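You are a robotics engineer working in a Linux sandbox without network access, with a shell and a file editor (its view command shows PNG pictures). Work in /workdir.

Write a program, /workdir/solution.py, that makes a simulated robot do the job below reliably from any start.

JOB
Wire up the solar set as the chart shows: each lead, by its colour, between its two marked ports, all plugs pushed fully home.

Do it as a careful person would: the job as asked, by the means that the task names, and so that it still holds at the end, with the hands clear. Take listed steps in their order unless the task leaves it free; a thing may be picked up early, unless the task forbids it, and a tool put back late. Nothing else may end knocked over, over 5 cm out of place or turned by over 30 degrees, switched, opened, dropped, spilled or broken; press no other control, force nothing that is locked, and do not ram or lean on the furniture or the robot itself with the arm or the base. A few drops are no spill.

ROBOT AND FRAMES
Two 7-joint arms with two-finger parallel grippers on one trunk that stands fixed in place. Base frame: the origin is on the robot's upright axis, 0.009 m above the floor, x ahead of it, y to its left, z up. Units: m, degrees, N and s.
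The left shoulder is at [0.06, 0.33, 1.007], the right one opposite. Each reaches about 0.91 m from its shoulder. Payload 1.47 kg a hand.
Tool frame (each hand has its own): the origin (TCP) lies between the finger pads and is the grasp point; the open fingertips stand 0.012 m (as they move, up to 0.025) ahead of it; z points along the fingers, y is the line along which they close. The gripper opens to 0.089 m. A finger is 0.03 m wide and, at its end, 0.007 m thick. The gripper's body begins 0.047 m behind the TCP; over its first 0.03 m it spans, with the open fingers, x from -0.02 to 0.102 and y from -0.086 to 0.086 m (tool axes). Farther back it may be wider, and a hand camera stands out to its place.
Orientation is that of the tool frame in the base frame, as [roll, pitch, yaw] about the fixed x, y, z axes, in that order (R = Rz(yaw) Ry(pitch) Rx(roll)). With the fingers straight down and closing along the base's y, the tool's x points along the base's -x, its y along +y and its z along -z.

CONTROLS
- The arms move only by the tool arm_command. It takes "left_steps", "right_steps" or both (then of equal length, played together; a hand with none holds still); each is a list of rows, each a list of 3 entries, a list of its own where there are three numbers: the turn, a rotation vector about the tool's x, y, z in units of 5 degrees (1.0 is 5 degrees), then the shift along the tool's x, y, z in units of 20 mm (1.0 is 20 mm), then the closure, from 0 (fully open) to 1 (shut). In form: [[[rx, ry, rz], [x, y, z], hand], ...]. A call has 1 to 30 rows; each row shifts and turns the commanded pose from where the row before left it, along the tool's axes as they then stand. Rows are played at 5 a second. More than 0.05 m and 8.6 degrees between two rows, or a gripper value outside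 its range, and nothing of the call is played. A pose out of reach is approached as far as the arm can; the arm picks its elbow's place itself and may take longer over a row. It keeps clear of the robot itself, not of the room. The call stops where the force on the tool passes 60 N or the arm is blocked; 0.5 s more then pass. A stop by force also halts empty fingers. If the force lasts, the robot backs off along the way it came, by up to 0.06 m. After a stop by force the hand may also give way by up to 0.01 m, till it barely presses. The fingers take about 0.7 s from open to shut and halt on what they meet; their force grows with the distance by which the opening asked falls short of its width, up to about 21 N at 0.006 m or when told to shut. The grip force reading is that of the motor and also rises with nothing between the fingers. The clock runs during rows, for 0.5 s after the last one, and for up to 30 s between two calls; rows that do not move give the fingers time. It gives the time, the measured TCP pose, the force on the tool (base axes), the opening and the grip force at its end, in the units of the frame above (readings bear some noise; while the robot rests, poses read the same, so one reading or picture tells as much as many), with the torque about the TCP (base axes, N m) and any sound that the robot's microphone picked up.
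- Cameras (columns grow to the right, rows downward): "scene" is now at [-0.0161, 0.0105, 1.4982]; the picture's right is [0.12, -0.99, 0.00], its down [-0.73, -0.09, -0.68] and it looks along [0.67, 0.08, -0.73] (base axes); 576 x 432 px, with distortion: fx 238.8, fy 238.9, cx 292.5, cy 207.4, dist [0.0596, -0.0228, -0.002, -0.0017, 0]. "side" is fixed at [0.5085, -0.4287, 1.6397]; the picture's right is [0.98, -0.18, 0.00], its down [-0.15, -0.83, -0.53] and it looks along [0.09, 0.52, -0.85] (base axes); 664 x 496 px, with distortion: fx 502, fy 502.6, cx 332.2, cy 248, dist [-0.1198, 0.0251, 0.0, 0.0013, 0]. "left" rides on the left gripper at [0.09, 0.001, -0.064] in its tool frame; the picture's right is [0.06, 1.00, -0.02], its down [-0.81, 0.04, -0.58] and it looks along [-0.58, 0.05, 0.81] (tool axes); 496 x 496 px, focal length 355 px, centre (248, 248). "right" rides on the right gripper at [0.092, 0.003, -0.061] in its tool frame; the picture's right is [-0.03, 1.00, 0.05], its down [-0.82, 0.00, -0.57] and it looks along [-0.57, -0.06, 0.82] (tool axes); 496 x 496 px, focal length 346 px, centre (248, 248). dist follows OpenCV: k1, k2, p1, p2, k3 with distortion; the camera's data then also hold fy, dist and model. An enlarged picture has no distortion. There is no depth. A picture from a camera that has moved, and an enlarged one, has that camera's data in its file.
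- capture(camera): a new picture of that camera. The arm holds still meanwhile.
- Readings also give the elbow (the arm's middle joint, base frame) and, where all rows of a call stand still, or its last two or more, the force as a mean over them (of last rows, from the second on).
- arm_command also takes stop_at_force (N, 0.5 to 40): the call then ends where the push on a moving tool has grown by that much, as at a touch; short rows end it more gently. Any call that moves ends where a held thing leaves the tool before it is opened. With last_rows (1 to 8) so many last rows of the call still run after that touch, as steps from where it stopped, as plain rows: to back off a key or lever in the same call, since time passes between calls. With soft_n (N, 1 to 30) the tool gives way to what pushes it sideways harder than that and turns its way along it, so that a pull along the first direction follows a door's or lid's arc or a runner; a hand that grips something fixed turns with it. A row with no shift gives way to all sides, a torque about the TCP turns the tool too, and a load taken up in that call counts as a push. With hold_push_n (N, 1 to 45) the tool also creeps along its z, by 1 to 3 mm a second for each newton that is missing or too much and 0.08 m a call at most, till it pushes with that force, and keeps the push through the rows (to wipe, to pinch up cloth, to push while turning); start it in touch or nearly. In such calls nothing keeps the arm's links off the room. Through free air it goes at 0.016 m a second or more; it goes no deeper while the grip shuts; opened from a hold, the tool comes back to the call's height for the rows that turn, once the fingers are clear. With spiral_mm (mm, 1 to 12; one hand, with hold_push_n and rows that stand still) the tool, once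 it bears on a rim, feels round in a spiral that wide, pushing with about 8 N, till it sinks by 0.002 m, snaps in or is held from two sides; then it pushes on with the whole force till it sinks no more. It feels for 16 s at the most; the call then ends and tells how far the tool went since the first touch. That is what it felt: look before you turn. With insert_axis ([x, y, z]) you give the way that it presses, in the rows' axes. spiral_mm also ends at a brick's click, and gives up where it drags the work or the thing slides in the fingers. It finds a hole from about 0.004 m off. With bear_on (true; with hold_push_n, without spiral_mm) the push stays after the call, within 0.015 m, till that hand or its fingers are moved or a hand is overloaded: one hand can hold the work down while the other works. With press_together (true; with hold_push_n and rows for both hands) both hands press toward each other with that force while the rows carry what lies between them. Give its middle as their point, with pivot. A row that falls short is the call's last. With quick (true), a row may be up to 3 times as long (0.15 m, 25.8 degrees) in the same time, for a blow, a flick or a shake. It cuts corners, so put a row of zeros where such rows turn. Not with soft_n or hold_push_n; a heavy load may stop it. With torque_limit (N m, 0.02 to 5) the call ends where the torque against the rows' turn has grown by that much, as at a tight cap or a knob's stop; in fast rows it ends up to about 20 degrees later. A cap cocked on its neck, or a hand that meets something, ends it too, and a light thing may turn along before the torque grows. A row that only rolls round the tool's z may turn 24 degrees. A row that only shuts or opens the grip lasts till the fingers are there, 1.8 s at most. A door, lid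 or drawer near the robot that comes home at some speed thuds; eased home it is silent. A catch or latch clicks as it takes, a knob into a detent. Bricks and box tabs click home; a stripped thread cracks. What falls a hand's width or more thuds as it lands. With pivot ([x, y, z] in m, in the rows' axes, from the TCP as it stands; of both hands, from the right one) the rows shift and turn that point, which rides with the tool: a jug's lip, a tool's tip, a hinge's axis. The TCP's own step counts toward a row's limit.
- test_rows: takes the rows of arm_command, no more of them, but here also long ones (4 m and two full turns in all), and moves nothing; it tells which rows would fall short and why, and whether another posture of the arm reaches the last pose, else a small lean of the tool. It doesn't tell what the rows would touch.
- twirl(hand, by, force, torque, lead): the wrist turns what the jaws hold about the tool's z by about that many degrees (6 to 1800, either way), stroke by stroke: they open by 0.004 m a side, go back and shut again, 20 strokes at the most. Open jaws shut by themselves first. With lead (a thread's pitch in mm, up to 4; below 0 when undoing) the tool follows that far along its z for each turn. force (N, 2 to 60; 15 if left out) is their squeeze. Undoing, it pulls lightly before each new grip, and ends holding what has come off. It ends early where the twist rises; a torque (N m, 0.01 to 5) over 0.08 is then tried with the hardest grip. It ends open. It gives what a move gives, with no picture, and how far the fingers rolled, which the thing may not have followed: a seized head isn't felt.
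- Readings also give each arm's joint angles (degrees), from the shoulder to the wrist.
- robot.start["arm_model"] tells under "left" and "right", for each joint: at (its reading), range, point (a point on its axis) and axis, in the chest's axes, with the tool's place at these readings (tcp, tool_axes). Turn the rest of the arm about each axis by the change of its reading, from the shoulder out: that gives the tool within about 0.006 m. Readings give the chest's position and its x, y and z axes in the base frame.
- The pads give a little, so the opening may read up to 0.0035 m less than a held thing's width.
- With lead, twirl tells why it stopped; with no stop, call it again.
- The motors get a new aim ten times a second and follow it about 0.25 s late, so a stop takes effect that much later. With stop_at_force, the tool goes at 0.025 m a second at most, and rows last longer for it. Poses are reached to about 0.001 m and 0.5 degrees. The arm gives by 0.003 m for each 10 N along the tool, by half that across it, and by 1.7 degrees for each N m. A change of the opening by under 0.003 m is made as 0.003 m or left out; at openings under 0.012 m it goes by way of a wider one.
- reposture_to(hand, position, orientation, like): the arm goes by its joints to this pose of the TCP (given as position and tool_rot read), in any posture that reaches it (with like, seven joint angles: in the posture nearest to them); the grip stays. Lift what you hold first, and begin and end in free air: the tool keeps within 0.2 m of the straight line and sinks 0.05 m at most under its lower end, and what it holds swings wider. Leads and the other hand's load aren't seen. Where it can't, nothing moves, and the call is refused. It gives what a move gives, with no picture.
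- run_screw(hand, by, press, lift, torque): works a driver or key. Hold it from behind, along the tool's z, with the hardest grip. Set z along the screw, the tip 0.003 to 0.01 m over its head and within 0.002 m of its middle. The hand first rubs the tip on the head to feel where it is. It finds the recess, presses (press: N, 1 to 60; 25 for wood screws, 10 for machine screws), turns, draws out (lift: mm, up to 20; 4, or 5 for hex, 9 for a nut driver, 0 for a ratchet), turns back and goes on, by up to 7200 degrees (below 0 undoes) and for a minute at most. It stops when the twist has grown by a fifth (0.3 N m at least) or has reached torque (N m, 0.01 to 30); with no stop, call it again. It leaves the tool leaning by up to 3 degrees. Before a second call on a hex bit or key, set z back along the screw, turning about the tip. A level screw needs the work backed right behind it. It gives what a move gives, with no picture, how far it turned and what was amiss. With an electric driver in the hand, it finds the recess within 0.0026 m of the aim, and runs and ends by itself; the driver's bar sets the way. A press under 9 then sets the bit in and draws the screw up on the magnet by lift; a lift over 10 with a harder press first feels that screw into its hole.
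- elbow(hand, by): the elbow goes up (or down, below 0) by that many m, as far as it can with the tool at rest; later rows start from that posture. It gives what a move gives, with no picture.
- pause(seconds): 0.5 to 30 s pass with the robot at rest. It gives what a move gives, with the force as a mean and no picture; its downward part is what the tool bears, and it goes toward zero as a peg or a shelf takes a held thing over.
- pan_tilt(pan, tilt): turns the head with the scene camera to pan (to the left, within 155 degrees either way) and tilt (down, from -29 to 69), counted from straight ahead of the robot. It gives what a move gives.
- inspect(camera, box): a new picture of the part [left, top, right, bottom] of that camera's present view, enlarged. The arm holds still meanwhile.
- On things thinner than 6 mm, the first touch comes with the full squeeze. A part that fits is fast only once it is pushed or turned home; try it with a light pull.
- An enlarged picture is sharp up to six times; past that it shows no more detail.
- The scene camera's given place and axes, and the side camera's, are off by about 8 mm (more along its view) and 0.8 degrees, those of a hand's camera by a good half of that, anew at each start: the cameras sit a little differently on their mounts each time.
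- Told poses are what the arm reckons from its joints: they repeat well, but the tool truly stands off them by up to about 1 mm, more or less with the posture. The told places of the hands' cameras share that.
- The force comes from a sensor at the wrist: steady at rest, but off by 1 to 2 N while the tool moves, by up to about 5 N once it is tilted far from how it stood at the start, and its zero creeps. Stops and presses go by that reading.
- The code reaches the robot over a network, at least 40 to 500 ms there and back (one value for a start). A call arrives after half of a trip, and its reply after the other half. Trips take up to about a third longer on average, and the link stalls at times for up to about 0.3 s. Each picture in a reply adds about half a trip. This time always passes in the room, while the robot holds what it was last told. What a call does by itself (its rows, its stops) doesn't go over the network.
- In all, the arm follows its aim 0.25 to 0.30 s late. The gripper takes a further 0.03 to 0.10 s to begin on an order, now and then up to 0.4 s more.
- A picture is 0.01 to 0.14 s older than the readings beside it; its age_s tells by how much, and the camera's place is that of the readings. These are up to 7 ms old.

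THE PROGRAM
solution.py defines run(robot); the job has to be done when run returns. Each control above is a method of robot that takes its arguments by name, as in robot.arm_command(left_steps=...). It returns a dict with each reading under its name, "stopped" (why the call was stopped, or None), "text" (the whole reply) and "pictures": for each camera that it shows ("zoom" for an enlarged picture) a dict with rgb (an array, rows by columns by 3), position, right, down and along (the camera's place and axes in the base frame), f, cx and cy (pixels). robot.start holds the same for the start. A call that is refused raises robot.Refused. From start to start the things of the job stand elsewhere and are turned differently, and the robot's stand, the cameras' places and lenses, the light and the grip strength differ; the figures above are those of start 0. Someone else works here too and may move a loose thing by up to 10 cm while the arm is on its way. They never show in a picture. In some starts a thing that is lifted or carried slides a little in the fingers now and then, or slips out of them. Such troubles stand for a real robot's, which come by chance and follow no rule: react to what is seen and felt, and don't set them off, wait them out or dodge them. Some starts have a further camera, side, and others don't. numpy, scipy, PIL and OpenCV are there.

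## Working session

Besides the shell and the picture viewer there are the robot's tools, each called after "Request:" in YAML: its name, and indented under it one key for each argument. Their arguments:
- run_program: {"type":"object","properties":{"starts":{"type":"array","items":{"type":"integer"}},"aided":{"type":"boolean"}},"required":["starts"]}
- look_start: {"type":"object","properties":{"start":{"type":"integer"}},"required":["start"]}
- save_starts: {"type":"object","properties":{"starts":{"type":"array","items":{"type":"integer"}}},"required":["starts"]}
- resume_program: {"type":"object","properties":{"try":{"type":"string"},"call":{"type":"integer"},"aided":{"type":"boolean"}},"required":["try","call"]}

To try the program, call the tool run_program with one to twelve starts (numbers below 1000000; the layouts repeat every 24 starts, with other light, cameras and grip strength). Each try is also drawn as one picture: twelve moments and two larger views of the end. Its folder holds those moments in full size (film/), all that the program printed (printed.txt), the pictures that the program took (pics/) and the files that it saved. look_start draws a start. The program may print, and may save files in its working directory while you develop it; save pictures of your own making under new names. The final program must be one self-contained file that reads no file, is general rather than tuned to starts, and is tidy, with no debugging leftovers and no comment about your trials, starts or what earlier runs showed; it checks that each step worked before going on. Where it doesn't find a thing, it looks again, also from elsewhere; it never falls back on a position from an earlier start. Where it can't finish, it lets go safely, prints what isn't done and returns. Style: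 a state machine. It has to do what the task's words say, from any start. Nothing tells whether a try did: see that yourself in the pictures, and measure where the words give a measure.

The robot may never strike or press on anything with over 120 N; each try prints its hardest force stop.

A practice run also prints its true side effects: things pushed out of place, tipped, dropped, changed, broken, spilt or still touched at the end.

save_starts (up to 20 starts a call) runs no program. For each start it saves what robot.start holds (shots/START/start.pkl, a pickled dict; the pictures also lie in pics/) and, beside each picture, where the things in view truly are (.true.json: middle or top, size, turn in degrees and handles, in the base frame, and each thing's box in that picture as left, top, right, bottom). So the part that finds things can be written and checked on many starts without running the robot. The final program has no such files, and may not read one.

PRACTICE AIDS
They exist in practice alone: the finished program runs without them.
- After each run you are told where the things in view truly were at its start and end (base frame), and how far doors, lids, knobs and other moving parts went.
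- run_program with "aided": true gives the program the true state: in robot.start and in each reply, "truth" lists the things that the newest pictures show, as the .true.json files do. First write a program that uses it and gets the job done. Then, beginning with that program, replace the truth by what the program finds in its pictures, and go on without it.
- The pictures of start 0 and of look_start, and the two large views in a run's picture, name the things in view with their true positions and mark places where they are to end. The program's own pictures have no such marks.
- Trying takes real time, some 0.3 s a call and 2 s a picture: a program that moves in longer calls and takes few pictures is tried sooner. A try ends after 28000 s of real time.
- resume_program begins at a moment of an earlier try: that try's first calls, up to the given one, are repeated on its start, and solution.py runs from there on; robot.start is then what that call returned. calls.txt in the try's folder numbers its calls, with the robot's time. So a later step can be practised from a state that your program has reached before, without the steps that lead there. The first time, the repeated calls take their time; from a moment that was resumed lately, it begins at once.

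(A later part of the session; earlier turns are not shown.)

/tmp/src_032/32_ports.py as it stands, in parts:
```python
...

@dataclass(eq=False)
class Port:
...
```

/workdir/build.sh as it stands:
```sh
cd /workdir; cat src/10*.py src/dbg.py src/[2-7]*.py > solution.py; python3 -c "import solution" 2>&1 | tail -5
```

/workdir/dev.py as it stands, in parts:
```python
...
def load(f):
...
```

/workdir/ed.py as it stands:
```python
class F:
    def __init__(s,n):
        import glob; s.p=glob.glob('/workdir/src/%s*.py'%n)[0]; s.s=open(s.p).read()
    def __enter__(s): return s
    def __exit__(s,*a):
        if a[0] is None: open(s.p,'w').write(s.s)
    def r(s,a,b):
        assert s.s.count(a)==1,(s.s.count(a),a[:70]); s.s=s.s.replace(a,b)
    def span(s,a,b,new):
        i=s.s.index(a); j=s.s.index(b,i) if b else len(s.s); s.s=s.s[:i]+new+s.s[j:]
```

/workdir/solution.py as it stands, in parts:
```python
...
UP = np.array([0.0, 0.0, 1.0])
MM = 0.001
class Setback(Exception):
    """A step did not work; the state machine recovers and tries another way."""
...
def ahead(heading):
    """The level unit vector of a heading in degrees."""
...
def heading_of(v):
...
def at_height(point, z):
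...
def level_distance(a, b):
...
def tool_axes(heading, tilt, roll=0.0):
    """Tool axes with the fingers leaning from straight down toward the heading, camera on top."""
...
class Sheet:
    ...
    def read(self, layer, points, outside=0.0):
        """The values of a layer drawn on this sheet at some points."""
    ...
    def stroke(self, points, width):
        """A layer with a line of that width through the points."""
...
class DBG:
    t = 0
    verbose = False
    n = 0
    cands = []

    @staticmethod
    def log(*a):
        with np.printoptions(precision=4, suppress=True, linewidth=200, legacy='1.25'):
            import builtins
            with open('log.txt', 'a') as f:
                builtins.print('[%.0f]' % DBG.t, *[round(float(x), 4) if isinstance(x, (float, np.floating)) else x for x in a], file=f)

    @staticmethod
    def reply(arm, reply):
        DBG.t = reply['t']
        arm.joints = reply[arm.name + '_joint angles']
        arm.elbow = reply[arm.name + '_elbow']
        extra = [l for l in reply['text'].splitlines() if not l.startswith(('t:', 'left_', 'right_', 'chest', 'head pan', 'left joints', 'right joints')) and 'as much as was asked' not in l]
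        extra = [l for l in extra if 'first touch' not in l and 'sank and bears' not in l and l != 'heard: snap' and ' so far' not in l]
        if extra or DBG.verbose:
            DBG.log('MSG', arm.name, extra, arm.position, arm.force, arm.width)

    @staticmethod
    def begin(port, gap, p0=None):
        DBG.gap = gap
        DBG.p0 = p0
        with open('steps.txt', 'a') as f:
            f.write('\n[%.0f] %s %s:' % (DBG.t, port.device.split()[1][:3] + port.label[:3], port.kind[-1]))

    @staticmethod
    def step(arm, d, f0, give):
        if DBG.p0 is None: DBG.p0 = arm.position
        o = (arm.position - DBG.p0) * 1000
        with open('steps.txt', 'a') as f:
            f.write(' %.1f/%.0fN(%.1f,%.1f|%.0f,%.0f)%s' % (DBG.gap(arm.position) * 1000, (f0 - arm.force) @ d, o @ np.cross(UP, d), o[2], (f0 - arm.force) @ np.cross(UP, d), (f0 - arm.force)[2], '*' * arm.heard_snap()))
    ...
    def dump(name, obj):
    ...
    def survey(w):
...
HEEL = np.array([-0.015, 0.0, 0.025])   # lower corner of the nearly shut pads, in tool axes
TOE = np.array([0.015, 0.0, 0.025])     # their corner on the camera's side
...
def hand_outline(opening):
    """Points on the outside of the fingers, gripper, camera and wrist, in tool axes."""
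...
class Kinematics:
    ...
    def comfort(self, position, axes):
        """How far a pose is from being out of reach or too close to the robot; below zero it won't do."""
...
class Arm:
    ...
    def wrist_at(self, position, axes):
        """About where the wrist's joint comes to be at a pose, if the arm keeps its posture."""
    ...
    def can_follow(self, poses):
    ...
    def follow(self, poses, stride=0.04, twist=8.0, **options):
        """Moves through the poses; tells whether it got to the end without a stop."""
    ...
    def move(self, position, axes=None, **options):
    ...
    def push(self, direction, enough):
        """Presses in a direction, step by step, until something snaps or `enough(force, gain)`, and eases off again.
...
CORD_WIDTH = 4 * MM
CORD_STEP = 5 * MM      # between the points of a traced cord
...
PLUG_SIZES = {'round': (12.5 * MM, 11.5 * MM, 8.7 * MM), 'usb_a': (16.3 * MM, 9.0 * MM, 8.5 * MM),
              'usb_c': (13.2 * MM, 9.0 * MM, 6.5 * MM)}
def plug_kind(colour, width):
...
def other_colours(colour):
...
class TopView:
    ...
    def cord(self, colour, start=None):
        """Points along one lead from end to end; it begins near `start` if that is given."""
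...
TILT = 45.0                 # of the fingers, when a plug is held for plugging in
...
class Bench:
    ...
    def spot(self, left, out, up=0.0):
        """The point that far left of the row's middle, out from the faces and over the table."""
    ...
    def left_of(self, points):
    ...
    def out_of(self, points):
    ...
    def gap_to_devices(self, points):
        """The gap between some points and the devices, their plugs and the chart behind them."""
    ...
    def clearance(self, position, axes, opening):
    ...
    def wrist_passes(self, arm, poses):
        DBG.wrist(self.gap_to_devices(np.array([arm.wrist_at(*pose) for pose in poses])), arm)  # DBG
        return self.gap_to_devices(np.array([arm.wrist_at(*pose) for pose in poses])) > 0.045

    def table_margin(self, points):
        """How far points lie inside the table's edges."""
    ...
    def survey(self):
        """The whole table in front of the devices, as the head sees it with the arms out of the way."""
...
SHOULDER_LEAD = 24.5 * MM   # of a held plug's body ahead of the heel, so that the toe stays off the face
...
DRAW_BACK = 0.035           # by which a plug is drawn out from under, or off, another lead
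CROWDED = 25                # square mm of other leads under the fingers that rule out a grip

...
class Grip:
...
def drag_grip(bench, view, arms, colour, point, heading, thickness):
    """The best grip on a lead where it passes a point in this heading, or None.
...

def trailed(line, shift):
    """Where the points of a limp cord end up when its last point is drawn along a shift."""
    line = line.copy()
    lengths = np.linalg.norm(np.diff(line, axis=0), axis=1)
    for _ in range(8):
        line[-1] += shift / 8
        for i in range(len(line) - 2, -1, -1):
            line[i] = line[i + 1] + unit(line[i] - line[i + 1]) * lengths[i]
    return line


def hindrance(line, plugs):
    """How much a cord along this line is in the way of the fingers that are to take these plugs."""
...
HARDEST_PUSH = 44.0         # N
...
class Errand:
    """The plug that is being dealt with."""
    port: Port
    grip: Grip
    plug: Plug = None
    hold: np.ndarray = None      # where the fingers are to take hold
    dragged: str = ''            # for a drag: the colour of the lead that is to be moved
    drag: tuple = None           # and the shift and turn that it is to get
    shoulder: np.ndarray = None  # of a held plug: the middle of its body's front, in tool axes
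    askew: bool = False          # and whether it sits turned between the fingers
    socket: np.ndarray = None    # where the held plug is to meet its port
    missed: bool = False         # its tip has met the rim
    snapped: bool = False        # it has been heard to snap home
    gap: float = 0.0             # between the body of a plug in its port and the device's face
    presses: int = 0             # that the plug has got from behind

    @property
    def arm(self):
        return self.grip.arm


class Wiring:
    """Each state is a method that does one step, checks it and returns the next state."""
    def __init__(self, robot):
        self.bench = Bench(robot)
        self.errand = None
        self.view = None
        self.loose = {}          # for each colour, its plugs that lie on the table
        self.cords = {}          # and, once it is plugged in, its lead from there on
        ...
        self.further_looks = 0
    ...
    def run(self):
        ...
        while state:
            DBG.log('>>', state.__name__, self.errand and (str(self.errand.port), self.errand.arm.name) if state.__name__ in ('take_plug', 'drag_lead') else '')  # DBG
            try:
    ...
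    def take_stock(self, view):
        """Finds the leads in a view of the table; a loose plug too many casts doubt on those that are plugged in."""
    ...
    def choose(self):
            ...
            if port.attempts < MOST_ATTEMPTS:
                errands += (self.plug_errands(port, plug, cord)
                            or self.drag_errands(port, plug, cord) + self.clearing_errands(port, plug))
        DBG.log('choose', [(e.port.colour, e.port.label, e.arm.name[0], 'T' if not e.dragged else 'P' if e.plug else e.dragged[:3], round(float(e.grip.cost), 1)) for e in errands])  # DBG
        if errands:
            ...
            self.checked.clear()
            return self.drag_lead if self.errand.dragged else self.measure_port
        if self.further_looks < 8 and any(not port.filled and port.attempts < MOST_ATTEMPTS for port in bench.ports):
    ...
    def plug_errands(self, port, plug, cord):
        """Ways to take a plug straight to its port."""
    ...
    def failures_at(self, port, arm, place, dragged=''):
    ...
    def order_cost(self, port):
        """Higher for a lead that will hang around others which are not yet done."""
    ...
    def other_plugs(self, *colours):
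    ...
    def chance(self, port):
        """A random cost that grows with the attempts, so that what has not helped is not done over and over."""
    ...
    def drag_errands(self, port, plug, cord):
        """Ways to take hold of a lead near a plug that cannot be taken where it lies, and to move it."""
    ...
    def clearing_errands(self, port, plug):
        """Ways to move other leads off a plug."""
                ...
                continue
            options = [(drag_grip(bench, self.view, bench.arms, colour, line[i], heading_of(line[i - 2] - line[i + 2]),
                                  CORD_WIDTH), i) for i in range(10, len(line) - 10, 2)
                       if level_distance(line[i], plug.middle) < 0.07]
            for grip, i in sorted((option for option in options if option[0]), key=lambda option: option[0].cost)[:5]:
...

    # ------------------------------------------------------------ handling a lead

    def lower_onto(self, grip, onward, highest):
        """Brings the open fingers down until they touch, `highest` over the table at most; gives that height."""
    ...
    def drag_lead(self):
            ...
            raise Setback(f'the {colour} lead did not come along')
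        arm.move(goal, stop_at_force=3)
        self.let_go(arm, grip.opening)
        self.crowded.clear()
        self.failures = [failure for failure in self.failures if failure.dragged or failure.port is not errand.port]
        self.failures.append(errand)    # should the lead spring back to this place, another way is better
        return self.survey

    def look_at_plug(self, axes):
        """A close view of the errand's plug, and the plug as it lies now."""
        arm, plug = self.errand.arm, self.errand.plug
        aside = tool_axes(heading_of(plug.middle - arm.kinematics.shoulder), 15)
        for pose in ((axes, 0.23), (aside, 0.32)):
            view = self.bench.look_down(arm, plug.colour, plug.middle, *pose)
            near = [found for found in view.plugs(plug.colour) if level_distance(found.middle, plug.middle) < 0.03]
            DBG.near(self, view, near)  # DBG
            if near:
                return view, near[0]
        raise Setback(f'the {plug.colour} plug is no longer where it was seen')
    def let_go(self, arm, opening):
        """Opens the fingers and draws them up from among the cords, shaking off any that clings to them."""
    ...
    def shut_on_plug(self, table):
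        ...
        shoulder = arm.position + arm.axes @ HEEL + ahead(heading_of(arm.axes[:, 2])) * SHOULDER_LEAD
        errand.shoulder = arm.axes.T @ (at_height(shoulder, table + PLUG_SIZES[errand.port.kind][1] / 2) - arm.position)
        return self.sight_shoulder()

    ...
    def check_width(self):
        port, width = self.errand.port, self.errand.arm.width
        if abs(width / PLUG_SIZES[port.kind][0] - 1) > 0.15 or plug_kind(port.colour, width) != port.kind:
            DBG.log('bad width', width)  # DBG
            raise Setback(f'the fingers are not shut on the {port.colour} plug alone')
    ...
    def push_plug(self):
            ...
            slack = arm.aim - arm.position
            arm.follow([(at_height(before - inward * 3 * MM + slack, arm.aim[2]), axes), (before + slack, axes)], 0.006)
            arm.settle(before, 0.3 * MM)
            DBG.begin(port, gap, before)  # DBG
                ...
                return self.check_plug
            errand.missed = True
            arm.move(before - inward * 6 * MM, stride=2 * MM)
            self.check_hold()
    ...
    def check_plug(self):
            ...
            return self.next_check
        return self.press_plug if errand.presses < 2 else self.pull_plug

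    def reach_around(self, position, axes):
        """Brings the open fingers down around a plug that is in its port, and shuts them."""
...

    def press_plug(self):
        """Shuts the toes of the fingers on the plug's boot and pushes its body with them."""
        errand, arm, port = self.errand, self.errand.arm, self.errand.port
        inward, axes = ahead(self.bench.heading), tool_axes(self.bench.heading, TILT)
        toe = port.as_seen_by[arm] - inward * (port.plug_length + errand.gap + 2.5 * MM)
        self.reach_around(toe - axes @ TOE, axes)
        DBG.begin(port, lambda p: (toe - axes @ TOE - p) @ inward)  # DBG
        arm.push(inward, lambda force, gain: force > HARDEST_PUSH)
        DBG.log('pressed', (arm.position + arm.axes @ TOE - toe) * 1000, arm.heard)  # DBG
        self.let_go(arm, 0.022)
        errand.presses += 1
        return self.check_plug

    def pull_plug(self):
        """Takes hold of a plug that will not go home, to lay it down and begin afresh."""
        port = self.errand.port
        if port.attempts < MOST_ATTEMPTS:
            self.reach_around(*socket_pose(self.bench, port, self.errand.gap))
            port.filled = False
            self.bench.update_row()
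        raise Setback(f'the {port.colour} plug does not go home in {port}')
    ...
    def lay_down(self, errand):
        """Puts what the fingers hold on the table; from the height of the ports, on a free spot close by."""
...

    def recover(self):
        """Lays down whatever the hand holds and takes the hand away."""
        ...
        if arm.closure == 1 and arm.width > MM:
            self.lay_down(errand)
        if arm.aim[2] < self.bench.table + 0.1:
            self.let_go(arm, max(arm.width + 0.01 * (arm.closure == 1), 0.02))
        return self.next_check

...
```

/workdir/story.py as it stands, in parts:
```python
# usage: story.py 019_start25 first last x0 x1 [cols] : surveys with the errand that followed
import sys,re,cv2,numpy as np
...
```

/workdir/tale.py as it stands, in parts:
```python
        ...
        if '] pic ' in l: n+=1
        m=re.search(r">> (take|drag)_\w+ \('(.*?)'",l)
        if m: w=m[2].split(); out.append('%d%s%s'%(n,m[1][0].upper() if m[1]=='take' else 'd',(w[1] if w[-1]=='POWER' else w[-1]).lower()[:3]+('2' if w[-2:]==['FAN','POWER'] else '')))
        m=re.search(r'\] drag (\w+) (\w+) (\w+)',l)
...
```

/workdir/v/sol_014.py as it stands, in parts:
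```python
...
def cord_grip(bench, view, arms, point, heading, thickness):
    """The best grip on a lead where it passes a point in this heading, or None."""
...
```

Request:
resume_program:
  try: "032_start56"
  call: 265

```text
start 56: the program ran to its end; ended at 478 s after 111 calls; force stops 0; side effects: yellow lead a is still touched; picture: runs/034_start56/film.png
truly, at the start (base frame, m): yellow lead middle [0.575, -0.258, 0.74]; yellow plug middle [0.592, -0.12, 0.743], turned -4.0 degrees; yellow plug middle [0.498, -0.331, 0.743], turned 97.0 degrees; red lead middle [0.602, -0.311, 0.74]; red plug middle [0.711, -0.215, 0.743], turned -45.0 degrees; red plug middle [0.484, -0.396, 0.743], turned 124.0 degrees; blue lead middle [0.385, -0.405, 0.739]; blue plug middle [0.566, -0.184, 0.743], turned -40.0 degrees; blue plug middle [0.191, -0.615, 0.743], turned 138.0 degrees; green lead middle [0.307, -0.583, 0.74]; green plug middle [0.438, -0.437, 0.743], turned -33.0 degrees; green plug middle [0.142, -0.693, 0.743], turned 115.0 degrees; black lead middle [0.364, -0.608, 0.739]; black plug middle [0.437, -0.487, 0.741], turned -18.0 degrees; black plug middle [0.261, -0.71, 0.741], turned 140.0 degrees
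truly, at the end (base frame, m): yellow lead middle [0.635, -0.176, 0.755]; yellow plug middle [0.749, -0.173, 0.778], turned -131.0 degrees; yellow plug middle [0.526, -0.252, 0.743], turned 131.0 degrees; red lead middle [0.547, -0.315, 0.768]; red plug middle [0.634, -0.333, 0.776], turned -130.0 degrees; red plug middle [0.573, -0.406, 0.776], turned -130.0 degrees; blue lead middle [0.385, -0.405, 0.739]; blue plug middle [0.566, -0.184, 0.743], turned -40.0 degrees; blue plug middle [0.191, -0.615, 0.743], turned 138.0 degrees; green lead middle [0.307, -0.583, 0.74]; green plug middle [0.438, -0.437, 0.743], turned -33.0 degrees; green plug middle [0.142, -0.693, 0.743], turned 115.0 degrees; black lead middle [0.275, -0.617, 0.741]; black plug middle [0.359, -0.497, 0.741], turned -39.0 degrees; black plug middle [0.235, -0.748, 0.741], turned -172.0 degrees

[350] AAA 0 0: 8.7/4N(0.8,0.1|2,-0) 8.3/6N(0.8,-0.4|2,-0) 8.1/9N(0.3,-0.7|0,0) 7.5/9N(-0.2,-1.0|-0,0) 5.8/10N(-0.5,-1.6|-1,1)
[363] AAA 0 -1: 8.2/3N(0.5,0.2|1,-0) 7.9/6N(0.6,0.2|0,1) 7.9/9N(0.7,-0.1|1,0) 6.9/9N(0.1,-0.6|-0,1) 5.7/9N(-0.5,-0.7|-1,2)
[376] AAA 0 1: 8.8/3N(0.2,-0.4|1,-0) 8.8/5N(0.2,-0.3|1,0) 8.5/8N(0.6,-1.0|1,0) 7.9/11N(0.7,-1.1|0,1) 7.7/11N(-0.1,-1.6|-2,1)
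[389] AAA 1 -1: 8.2/5N(0.5,-0.1|2,-0) 8.1/6N(0.3,0.0|0,1) 7.8/9N(0.1,-0.5|0,1) 6.3/9N(-1.3,-0.9|-1,2)
[401] AAA -1 -1: 8.1/3N(0.5,0.6|-0,0) 7.8/5N(0.6,0.5|0,-0) 7.7/8N(0.6,0.2|1,0) 7.3/11N(0.3,0.2|1,1) 6.0/11N(0.7,-0.9|-1,3)
[411] AAA 0 -2: 8.3/3N(1.0,-0.1|1,-1) 7.8/4N(1.0,-0.2|-0,-0) 7.8/7N(0.9,-0.1|-1,0) 7.0/9N(0.3,-0.4|0,0) 6.0/12N(-0.2,-0.1|1,0)
[421] AAA 0 -3: 8.3/3N(0.8,-0.2|1,-0) 8.1/6N(0.7,-0.2|1,1) 7.8/9N(0.6,0.1|1,-0) 6.3/9N(-0.1,1.2|-0,-0)
[430] AAA -2 -1: 8.4/3N(0.4,-0.2|1,0) 7.8/6N(0.9,-0.3|1,1) 7.6/8N(1.1,-0.8|-1,1) 7.3/10N(1.6,-0.8|-1,2) 6.1/11N(1.7,-1.0|-1,1)
[442] AAA -3 -1: 8.8/4N(1.1,-0.4|-0,-1) 8.7/6N(1.3,-0.5|-1,0) 8.4/8N(1.5,-0.4|-1,1) 8.0/10N(1.9,-0.6|-2,-0) 7.5/13N(2.1,-0.9|-2,1)
[455] AAA -1 -2: 8.5/2N(0.0,-0.1|0,-0) 8.0/5N(0.0,0.1|1,0) 7.9/7N(0.4,-0.1|-1,1) 7.6/9N(0.6,0.0|-1,0) 7.1/11N(0.5,0.2|-2,1) 6.0/12N(1.1,0.1|-3,1)
[469] AAA -1 0: 8.9/3N(0.7,0.2|1,-0) 8.8/6N(0.7,0.3|0,0) 8.5/8N(0.8,-0.4|-1,2) 8.2/9N(0.8,-0.6|-1,2) 7.7/13N(1.4,-0.8|0,2)
```

```bash
cd /workdir && sh build.sh; grep -h "\] boot" runs/0[12]*/log.txt runs/0[12]*/printed.txt 2>/dev/null | cut -c1-30 | tr '\n' ' ' | cut -c1-600; echo; cat exp/tv.py | head -40; ls shots | tr '\n' ' '; python3 - <<'E'
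import glob,cv2,numpy as np
seen={}
for r in sorted(glob.glob('runs/0[123]*')):
    f=sorted(glob.glob(r+'/d*_survey.jpg'))
    if f and f[0].split('/')[-1].startswith('d001'): seen[int(r.split('start')[1])%24]=(r,f[0])
print(sorted(seen))
ims=[]
for k in sorted(seen):
    im=cv2.imread(seen[k][1]); im=cv2.resize(im[45:,50:1050],(700,165),interpolation=cv2.INTER_AREA); cv2.putText(im,'%d %s'%(k,seen[k][0][5:]),(2,14),0,0.5,(0,255,255),1,16); ims.append(im)
ims+=[ims[0]*0]*(len(ims)%2)
cv2.imwrite('/tmp/m.png',np.vstack([np.hstack(ims[i:i+2]) for i in range(0,len(ims),2)]))
E
```

```text
[218] boot 0.0061 [ 0.5 -0.2 - [254] boot 0.0054 [ 0.5  0.3 - [359] boot 0.0065 [-0.6  0.7 - [537] boot 0.0065 [0.2 0.5 0.5 [795] boot 0.0065 [0.4 0.2 0.1 [831] boot 0.0065 [0.5 0.5 0.  [867] boot 0.0065 [-0.4  0.4 - [1671] boot 0.0065 [0.1 0.7 0. [1706] boot 0.0065 [ 0.6 -0.1  [1740] boot 0.0065 [0.4 0.6 0. [160] boot 0.0061 [ 0.3 -0.4   [309] boot 0.0061 [ 0.5 -0.1   [397] boot 0.0061 [ 0.  -0.1   [430] boot 0.0061 [-0.4 -0.3 - [668] boot 0.0048 [-1.6 -1.1 - [926] boot 0.0061 [0.3 0.5 1.4 [1041] boot 0.0051 [1.1 0.6 1. [1072] boot 0.0051 [1.1 1.  1. [1104] boot 0.0048 [1.  0.8 1. [1517] boot

import sys,time; sys.path.insert(0,'/workdir/exp')
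from ds import *
ims=[];E=[];N=[];K=[];KN=[]
for d in sets():
    b=bench(d); b.obstacles=b.boxes(); t0=time.process_time()
    b.table_edges=b.find_table_edges(d["tiles"]); tv=b.top_view(d["tiles"],b.spot(0,0.09,0.005),1.1,0.28,1*MM)
    im=show(tv)
    for c in COLOURS:
        T=[t for t in d['truth'] if t['name']==c+' plug']
        P=tv.plugs(c)
        for t in T:
            m=[p for p in P if level_distance(p.middle,t['centre'])<0.012]
            if not m: print('miss',d['name'],c,b.out_of(np.array(t['centre'])).round(3)); continue
            p=m[0]; P.remove(p); e=p.middle-t['centre']; h=t['yaw']+90
            E.append([e@ahead(h)*1000,e@leftward(h)*1000,wrap(p.heading-h),p.score])
            if c=='black': K.append((round(t['size'][0]*1000),round(p.width*1000,1)))
            cv2.arrowedLine(im,np.int32(tv.sheet.cell(p.middle)),np.int32(tv.sheet.cell(p.point(0.03))),(255,0,255),1)
        for p in P: print('false',d['name'],c,p.score,b.left_of(p.middle),b.out_of(p.middle))
        cv2.polylines(im,[np.int32(tv.sheet.cell(tv.cord(c)))],False,(0,255,255),1)
    ims.append(cv2.resize(im,None,fx=.7,fy=.7,interpolation=cv2.INTER_AREA)); t1=time.process_time()
    for t,v in d['near']:
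        c=np.array(t['centre']); tv=b.top_view([v],c,0.14,0.14,0.35*MM)
        m=[p for p in tv.plugs(t['name'].split()[0]) if level_distance(p.middle,c)<0.012]
        if not m: print('near miss',d['name'],t['name']); continue
        p=m[0]; e=p.middle-c; h=t['yaw']+90
        N.append([e@ahead(h)*1000,e@leftward(h)*1000,wrap(p.heading-h),p.score,p.width*1000-t['size'][0]*1000,p.length/t['size'][2]])
        if p.colour=='black': KN.append((round(t['size'][0]*1000),round(p.width*1000,1)))
np.set_printoptions(precision=2,suppress=True,legacy='1.25')
print(t1-t0,time.process_time()-t1)
for A in (E,N): print(len(A)); print(np.percentile(A,[0,5,50,95,100],axis=0))
print(sorted(K)); print(sorted(KN))
ims=ims[1:3]+ims[5:6]+ims[9:10]
cv2.imwrite('v/a1.png',np.vstack([np.hstack(ims[i:i+2]) for i in range(0,len(ims),2)])[...,::-1])
0 1 10 11 12 13 14 15 16 17 18 19 2 20 21 22 23 24 25 26 27 29 3 36 38 39 4 43 44 45 46 47 5 6 7 8 9 [0, 1, 2, 3, 4, 5, 6, 7, 8, 9, 10, 12, 13, 14, 15, 16, 17, 18, 19, 20, 21, 22, 23]
```

View /tmp/m.png

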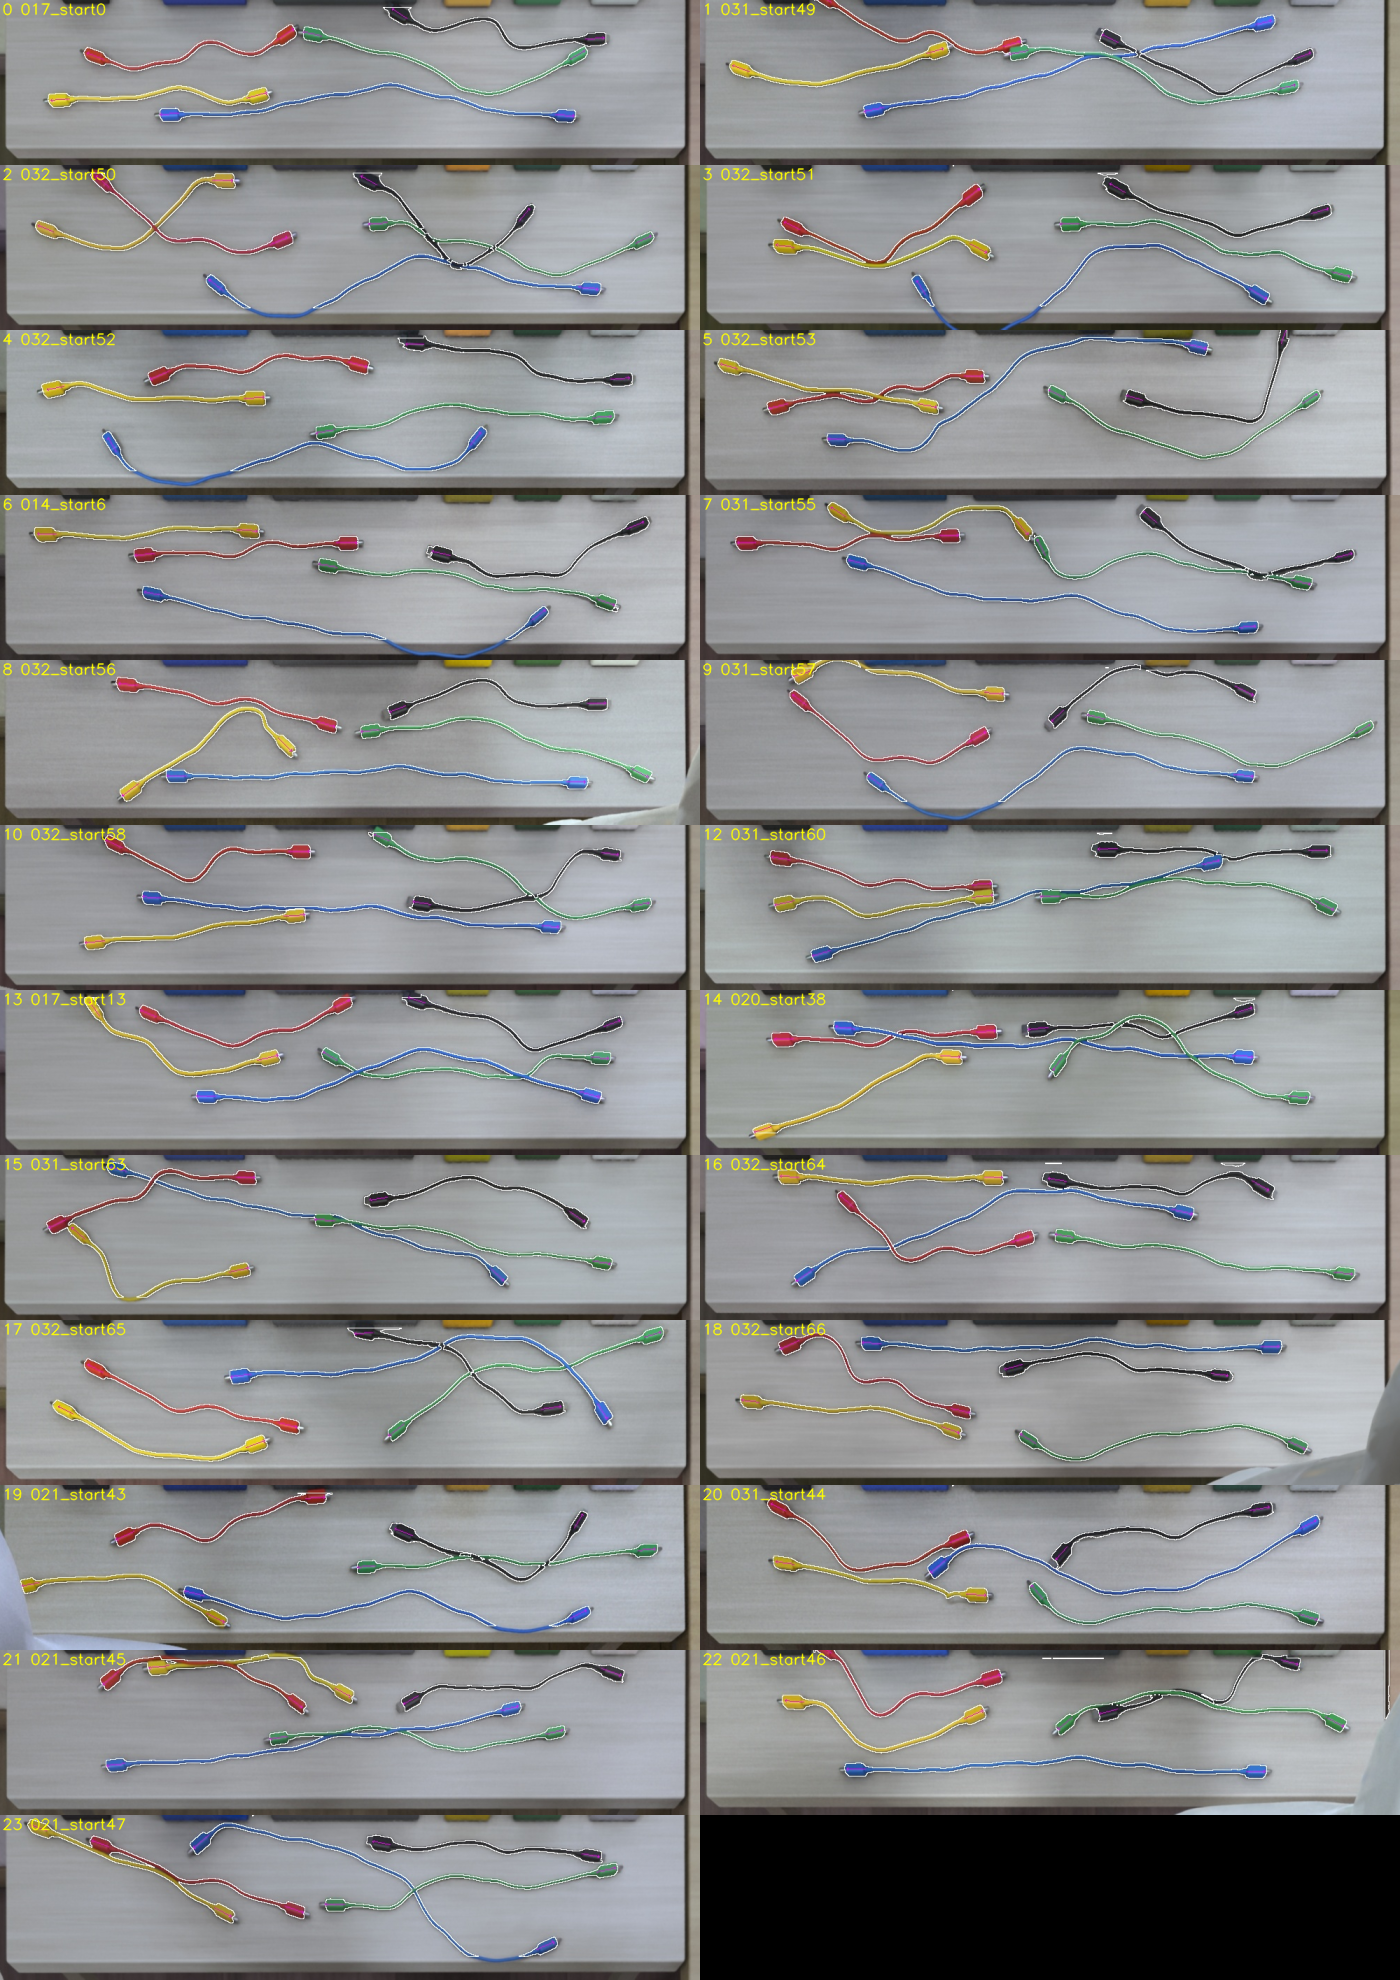

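```bash
cd /workdir && grep -n "class Port" -A22 src/32_ports.py; python3 - <<'E'
from ed import F
with F('dbg') as f:
    f.r('''    @staticmethod
    def near(''','''    @staticmethod
    def snapshot(w):
        import pickle
        class P(pickle.Pickler):
            def persistent_id(self, o):
                if o is w.bench.robot: return 'robot'
                if isinstance(o, type) and o.__module__ == DBG.__module__: return 'cls ' + o.__name__
                if isinstance(o, np.ndarray) and o.size > 20000: return 'none'
        with open('snap_%04d.pkl' % DBG.t, 'wb') as f: P(f).dump((w, DBG.t))

    @staticmethod
    def restore(robot, path):
        import pickle
        class U(pickle.Unpickler):
            def persistent_load(self, k):
                return robot if k == 'robot' else None if k == 'none' else globals()[k[4:]]
        w = Wiring.__new__(Wiring)
        old, DBG.t = U(open(path, 'rb')).load()
        return old

    @staticmethod
    def near(''')
with F('50') as f:
    f.r('''        return self.gap_to_devices(np.array([arm.wrist_at(*pose) for pose in poses])) > 0.045
''','''        wrists = np.array([arm.wrist_at(*pose) for pose in poses])
        return min(self.gap_to_devices(wrists), wrists[:, 2].min() - self.table - 0.02) > 0.045
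''')
with F('60') as f:
    f.r("CROWDED = 25 ","SPARE_LENGTH = 0.2          # by which a lead is longer than the way between its ports\nCROWDED = 25 ")
    f.s+='''

def hauling_way(bench, view, arm, port, tether, cord):
    """Cost and poses for the open fingers to draw a cord that hangs from the table along its top, past the port."""
    side = np.sign(bench.left_of(port.point) - bench.left_of(tether))
    far = np.clip(bench.left_of(port.point) + side * SPARE_LENGTH, *np.add(bench.table_edges[:2], (0.04, -0.04)))
    options = []
    for hold in cord[(bench.table_margin(cord) > 0.02) & (bench.out_of(cord) > 0.08)][::2]:
        out = bench.out_of(hold)
        for last_out in (out, (out + 0.09) / 2, 0.09):
            corners = [at_height(hold, bench.table), bench.spot(far - side * 0.14, out), bench.spot(far, last_out)]
            heels = np.vstack([np.linspace(a, b, 5) for a, b in zip(corners, corners[1:])])
            swept = view.sheet.stroke(heels + ahead(bench.heading) * 5 * MM, 0.03)
            cost = sum((swept * view.layers[colour]).sum() for colour in other_colours(port.colour)) / 200
            options.append((cost + 4 * (out + last_out), heels))
    cost, heels = min(options, key=lambda option: option[0], default=(np.inf, []))
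    poses, shoulder = [], arm.kinematics.shoulder
    for heel in heels:
        axes = tool_axes(heading_of(heel - shoulder), np.interp(level_distance(heel, shoulder), (0.4, 0.85), (5, 50)))
        poses.append((heel - axes @ HEEL, axes))
        if arm.kinematics.comfort(*poses[-1]) < 0.01 or bench.clearance(*poses[-1], 0.05) < 5 * MM:
            return cost + 20 * level_distance(heel, heels[-1]), poses[:-1]
    return cost, poses
'''
with F('70') as f:
    f.span("DROOP = ","@dataclass",'''DROOP = {'round': 0.3, 'usb_a': 0.0, 'usb_c': 0.0}     # mm by which the tip of a held plug hangs low
# For each new grip on a plug, the tries: mm left of and over the port, and the most N with which to bear on its rim.
AIMS = [[(0, 0, 18), (0, -2.2, 14), (0, 2.2, 14), (2.2, 0, 14), (-2.2, 0, 14)],
        [(0, 0, 32), (0, -4, 18), (0, 4, 18)]]


''')
    f.r("    shoulder: np.ndarray = None  # of a held","    haul: list = None            # for a lead that hangs from the table: the hand's way along it\n    shoulder: np.ndarray = None  # of a held")
    f.r('''        self.errand = None
        return self.take_stock(self.bench.survey())''','''        self.errand = None
        DBG.snapshot(self)  # DBG
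        return self.take_stock(self.bench.survey())''')
    f.r('''                errands += (self.plug_errands(port, plug, cord)
                            or self.drag_errands(port, plug, cord) + self.clearing_errands(port, plug))
''','''                errands += self.edge_errands(port, cord) + self.hauling_errands(port, plug, cord)
                errands += (self.plug_errands(port, plug, cord)
                            or self.drag_errands(port, plug, cord) + self.clearing_errands(port, plug))
''')
    f.r("'T' if not e.dragged else","'H' if e.haul else 'T' if not e.dragged else")
    f.r("            return self.drag_lead if self.errand.dragged else self.measure_port","            return self.haul_lead if self.errand.haul else self.drag_lead if self.errand.dragged else self.measure_port")
    f.r("in ('take_plug', 'drag_lead')","in ('take_plug', 'drag_lead', 'haul_lead')")
    f.r('''    # ------------------------------------------------------------ handling a lead
''','''    def edge_errands(self, port, cord):
        """Ways to draw a loose lead in from the table's edge, over which it would slide when one end is carried off."""
        bench, errands = self.bench, []
        if NO_EDGE: return []  # DBG
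        margins = bench.table_edges[2] - bench.out_of(cord[:len(cord) // 2 + 1])
        if self.partner(port).filled or len(cord) < 30 or margins.min() > 8 * MM or port.attempts > 5:
            return []
        for i in (i for i in range(10, len(margins)) if 0.01 < margins[i] < 0.02):
            grip = cord_grip(bench, self.view, port.colour, cord, i)
            if grip:
                shift = ahead(bench.heading) * 0.045
                grip.cost += (self.order_cost(port) - 1 + 2 * self.failures_at(port, grip.arm, cord[i], port.colour)
                              + 2 * hindrance(cord[i - 10:i + 10] + shift, self.other_plugs(port.colour)))
                errands.append(Errand(port, grip, None, cord[i], port.colour, (shift, 0.0)))
        return errands

    def hauling_errands(self, port, plug, cord):
        """Ways to fetch the loose end of a lead that hangs down from the table."""
        bench, partner, errands = self.bench, self.partner(port), []
        if not partner.filled or plug.score or bench.table_margin(plug.middle) > 0:
            return []
        hanging = (level_distance(port.point, partner.point) + SPARE_LENGTH
                   - CORD_STEP * np.sum(bench.table_margin(cord) > 0))
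        for arm in bench.arms:
            cost, way = hauling_way(bench, self.view, arm, port, partner.point, cord)
            if len(way) > 4:
                cost += self.failures_at(port, arm, way[0][0], port.colour) + self.chance(port) - 18 * hanging
                errands.append(Errand(port, Grip(arm, *way[0], 0.05, cost), None, way[0][0], port.colour, haul=way))
        return errands

    # ------------------------------------------------------------ handling a lead
''')
    f.r('''            options = [(drag_grip(bench, self.view, bench.arms, colour, line[i], heading_of(line[i - 2] - line[i + 2]),
                                  CORD_WIDTH), i) for i in range(10, len(line) - 10, 2)
''','''            options = [(cord_grip(bench, self.view, colour, line, i), i) for i in range(10, len(line) - 10, 2)
''')
    f.r('''        arm.move(goal, stop_at_force=3)
        self.let_go(arm, grip.opening)
        self.crowded.clear()
''','''        arm.move(goal, stop_at_force=3)
        return self.leave_lead

    def haul_lead(self):
        """Stands the open fingers astride a cord and moves them along the table, so that its hanging end comes up."""
        errand, arm = self.errand, self.errand.arm
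        self.lower_onto(errand.grip, errand.haul, 3 * MM)
        lift = UP * (arm.aim[2] - errand.grip.position[2] + 0.7 * MM)
        if not arm.follow([(position + lift, axes) for position, axes in errand.haul], 0.02, stop_at_force=6):
            raise Setback(f'the {errand.port.colour} lead did not come along')
        return self.leave_lead

    def leave_lead(self):
        errand = self.errand
        self.let_go(errand.arm, errand.grip.opening)
        self.crowded.clear()
''')
    # rolled plugs
    f.r('''        if abs(width / PLUG_SIZES[port.kind][0] - 1) > 0.15 or plug_kind(port.colour, width) != port.kind:
''','''        most = 1.45 if port.kind == 'round' and self.errand.grip.crowd < 5 else 1.15   # it may lie on an edge
        if not 0.85 < width / PLUG_SIZES[port.kind][0] < most or plug_kind(port.colour, width) != port.kind:
''')
    f.r('''        errand.shoulder = arm.axes.T @ (at_height(shoulder, table + PLUG_SIZES[errand.port.kind][1] / 2) - arm.position)
''','''        height = max(PLUG_SIZES[errand.port.kind][1], (arm.width - MM) * (errand.port.kind == 'round'))
        errand.shoulder = arm.axes.T @ (at_height(shoulder, table + height / 2) - arm.position)
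''')
    f.r('''    def recover(self):''','''    def tip_over(self, errand):
        """Rolls the hand about a flat plug that it holds on edge, so that the plug will fall onto its face."""
        bench, arm = self.bench, errand.arm
        pivot, poses = arm.aim + arm.aim_axes @ HEEL, []
        for angle in self.dice.permutation([55, -55]):
            roll = Rotation.from_rotvec(ahead(heading_of(arm.aim_axes[:, 0])) * angle, degrees=True).as_matrix()
            position, axes = pivot + roll @ (arm.aim - pivot), roll @ arm.aim_axes
            position[2] = bench.table + 3 * MM - (hand_outline(0.025) @ axes[2]).min()
            poses.append((position, axes))
        for position, axes in poses:
            way = [(at_height(arm.aim, position[2] + 0.025), arm.aim_axes), (position + UP * 0.012, axes), (position, axes)]
            if bench.clearance(position, axes, 0.025) > 5 * MM and bench.wrist_passes(arm, way) and arm.can_follow(way):
                DBG.log('tip over', position)  # DBG
                arm.follow(way, stop_at_force=8)
                return

    def recover(self):''')
    f.r('''            self.lay_down(errand)
''','''            self.lay_down(errand)
            if errand.plug and errand.port.kind != 'round' and 7.5 * MM < arm.width < 10.8 * MM:
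                self.tip_over(errand)
''')
    # pushing
    f.r('''            arm.follow([(at_height(before - inward * 3 * MM + slack, arm.aim[2]), axes), (before + slack, axes)], 0.006)
''','''            way = [(at_height(before - inward * 3 * MM + slack, arm.aim[2]), axes), (before + slack, axes)]
            errand.missed = True
            if not arm.follow(way, 0.006):
                break
''')
    f.r('''                self.crowded.clear()
                self.let_go(arm, arm.width + 0.01)''','''                errand.missed = False
                self.crowded.clear()
                self.let_go(arm, arm.width + 0.01)''')
    f.r('''            errand.missed = True
            arm.move(before - inward''','''            arm.move(before - inward''')
    f.r("self.press_plug if errand.presses < 2 else","self.press_plug if errand.presses < 3 else")
    f.span("    def press_plug(self):","    def pull_plug",'''    def press_plug(self):
        """Pushes a plug farther in: first by its body, which also rights it, then with the toes behind its body."""
        errand, arm, port = self.errand, self.errand.arm, self.errand.port
        inward, axes = ahead(self.bench.heading), tool_axes(self.bench.heading, TILT)
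        shoulder = port.as_seen_by[arm] - inward * errand.gap
        if errand.presses:
            start = shoulder - inward * (port.plug_length + 2.5 * MM) - axes @ TOE
        else:
            start = shoulder - inward * (SHOULDER_LEAD + 2 * MM) - UP * 0.012 - axes @ HEEL
        self.reach_around(start, axes)
        DBG.begin(port, lambda p: errand.gap + (start - p) @ inward)  # DBG
        if arm.width > CORD_WIDTH:
            travel = errand.gap + (6 if errand.presses else 3) * MM
            arm.push(inward, lambda force, gain: force > HARDEST_PUSH or (arm.position - start) @ inward > travel)
        DBG.log('pressed', (arm.position - start) * 1000, arm.heard)  # DBG
        self.let_go(arm, 0.026)
        errand.presses += 1
        return self.check_plug

''')
with F('60') as f:
    f.r('''def trailed(line''','''def cord_grip(bench, view, colour, cord, index):
    """The best grip of either arm on a cord at one of its points, or None."""
    heading = heading_of(cord[index - 2] - cord[index + 2])
    return drag_grip(bench, view, bench.arms, colour, cord[index], heading, CORD_WIDTH)


def trailed(line''')
with F('dbg') as f: f.s='\nNO_EDGE = True\n'+f.s
s=open('tale.py').read().replace("(take|drag)","(take|drag|haul)").replace("if m[1]=='take' else 'd'","if m[1]!='drag' else 'd'"); open('tale.py','w').write(s)
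s=open('story.py').read().replace("(take|drag)","(take|drag|haul)"); open('story.py','w').write(s)
E
sh build.sh; cat > resume.sh <<'E'
# usage: sh resume.sh RUN TIME : builds a solution that goes on from the snapshot at that time, and tells the call
cd /workdir; sh build.sh
f=$(ls runs/$1/snap_*.pkl | awk -F'snap_' -v t=$2 '$2+0<=t' | tail -1)
cat >> solution.py <<X


def run(robot):
    w = DBG.restore(robot, '/workdir/$f')
    w.find_ports = w.survey
    $3
    w.run()
X
python3 - <<X
import solution
solution.DBG.restore(None,'$f'); t=solution.DBG.t
print('$f',t,[l.strip() for l in open('runs/$1/calls.txt') if abs(float(l.split()[1])-t)<0.35])
X
E
```

```text
15:class Port:
16-    device: str
17-    label: str
18-    kind: str
19-    point: np.ndarray
20-    colour: str = ''
21-    filled: bool = False                         # a plug is in it
22-    home: bool = False                           # and has been seen to be fully in
23-    attempts: int = 0
24-    missed_by: list = field(default_factory=list)  # the arm, for each time that a plug did not find it
25-    springy: bool = False                        # its plug has sprung out of fingers that eased their grip
26-    plug_length: float = 0.0                     # of the body of the plug that is in it
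27-    plugged_by: Arm = None
28-    sighting: tuple = ()                         # view and pixel in which the head saw it
29-    as_seen_by: dict = field(default_factory=dict)  # its place as each arm has measured it
30-
31-    def __str__(self):
32-        return f'{self.device} {self.label}'
33-
34-
35-def word_pattern(ink):
36-    """A word's ink, cropped to its bounds and brought to one size, as a unit vector."""
37-    rows, cols = np.nonzero(ink > 0.45 * ink.max())
```

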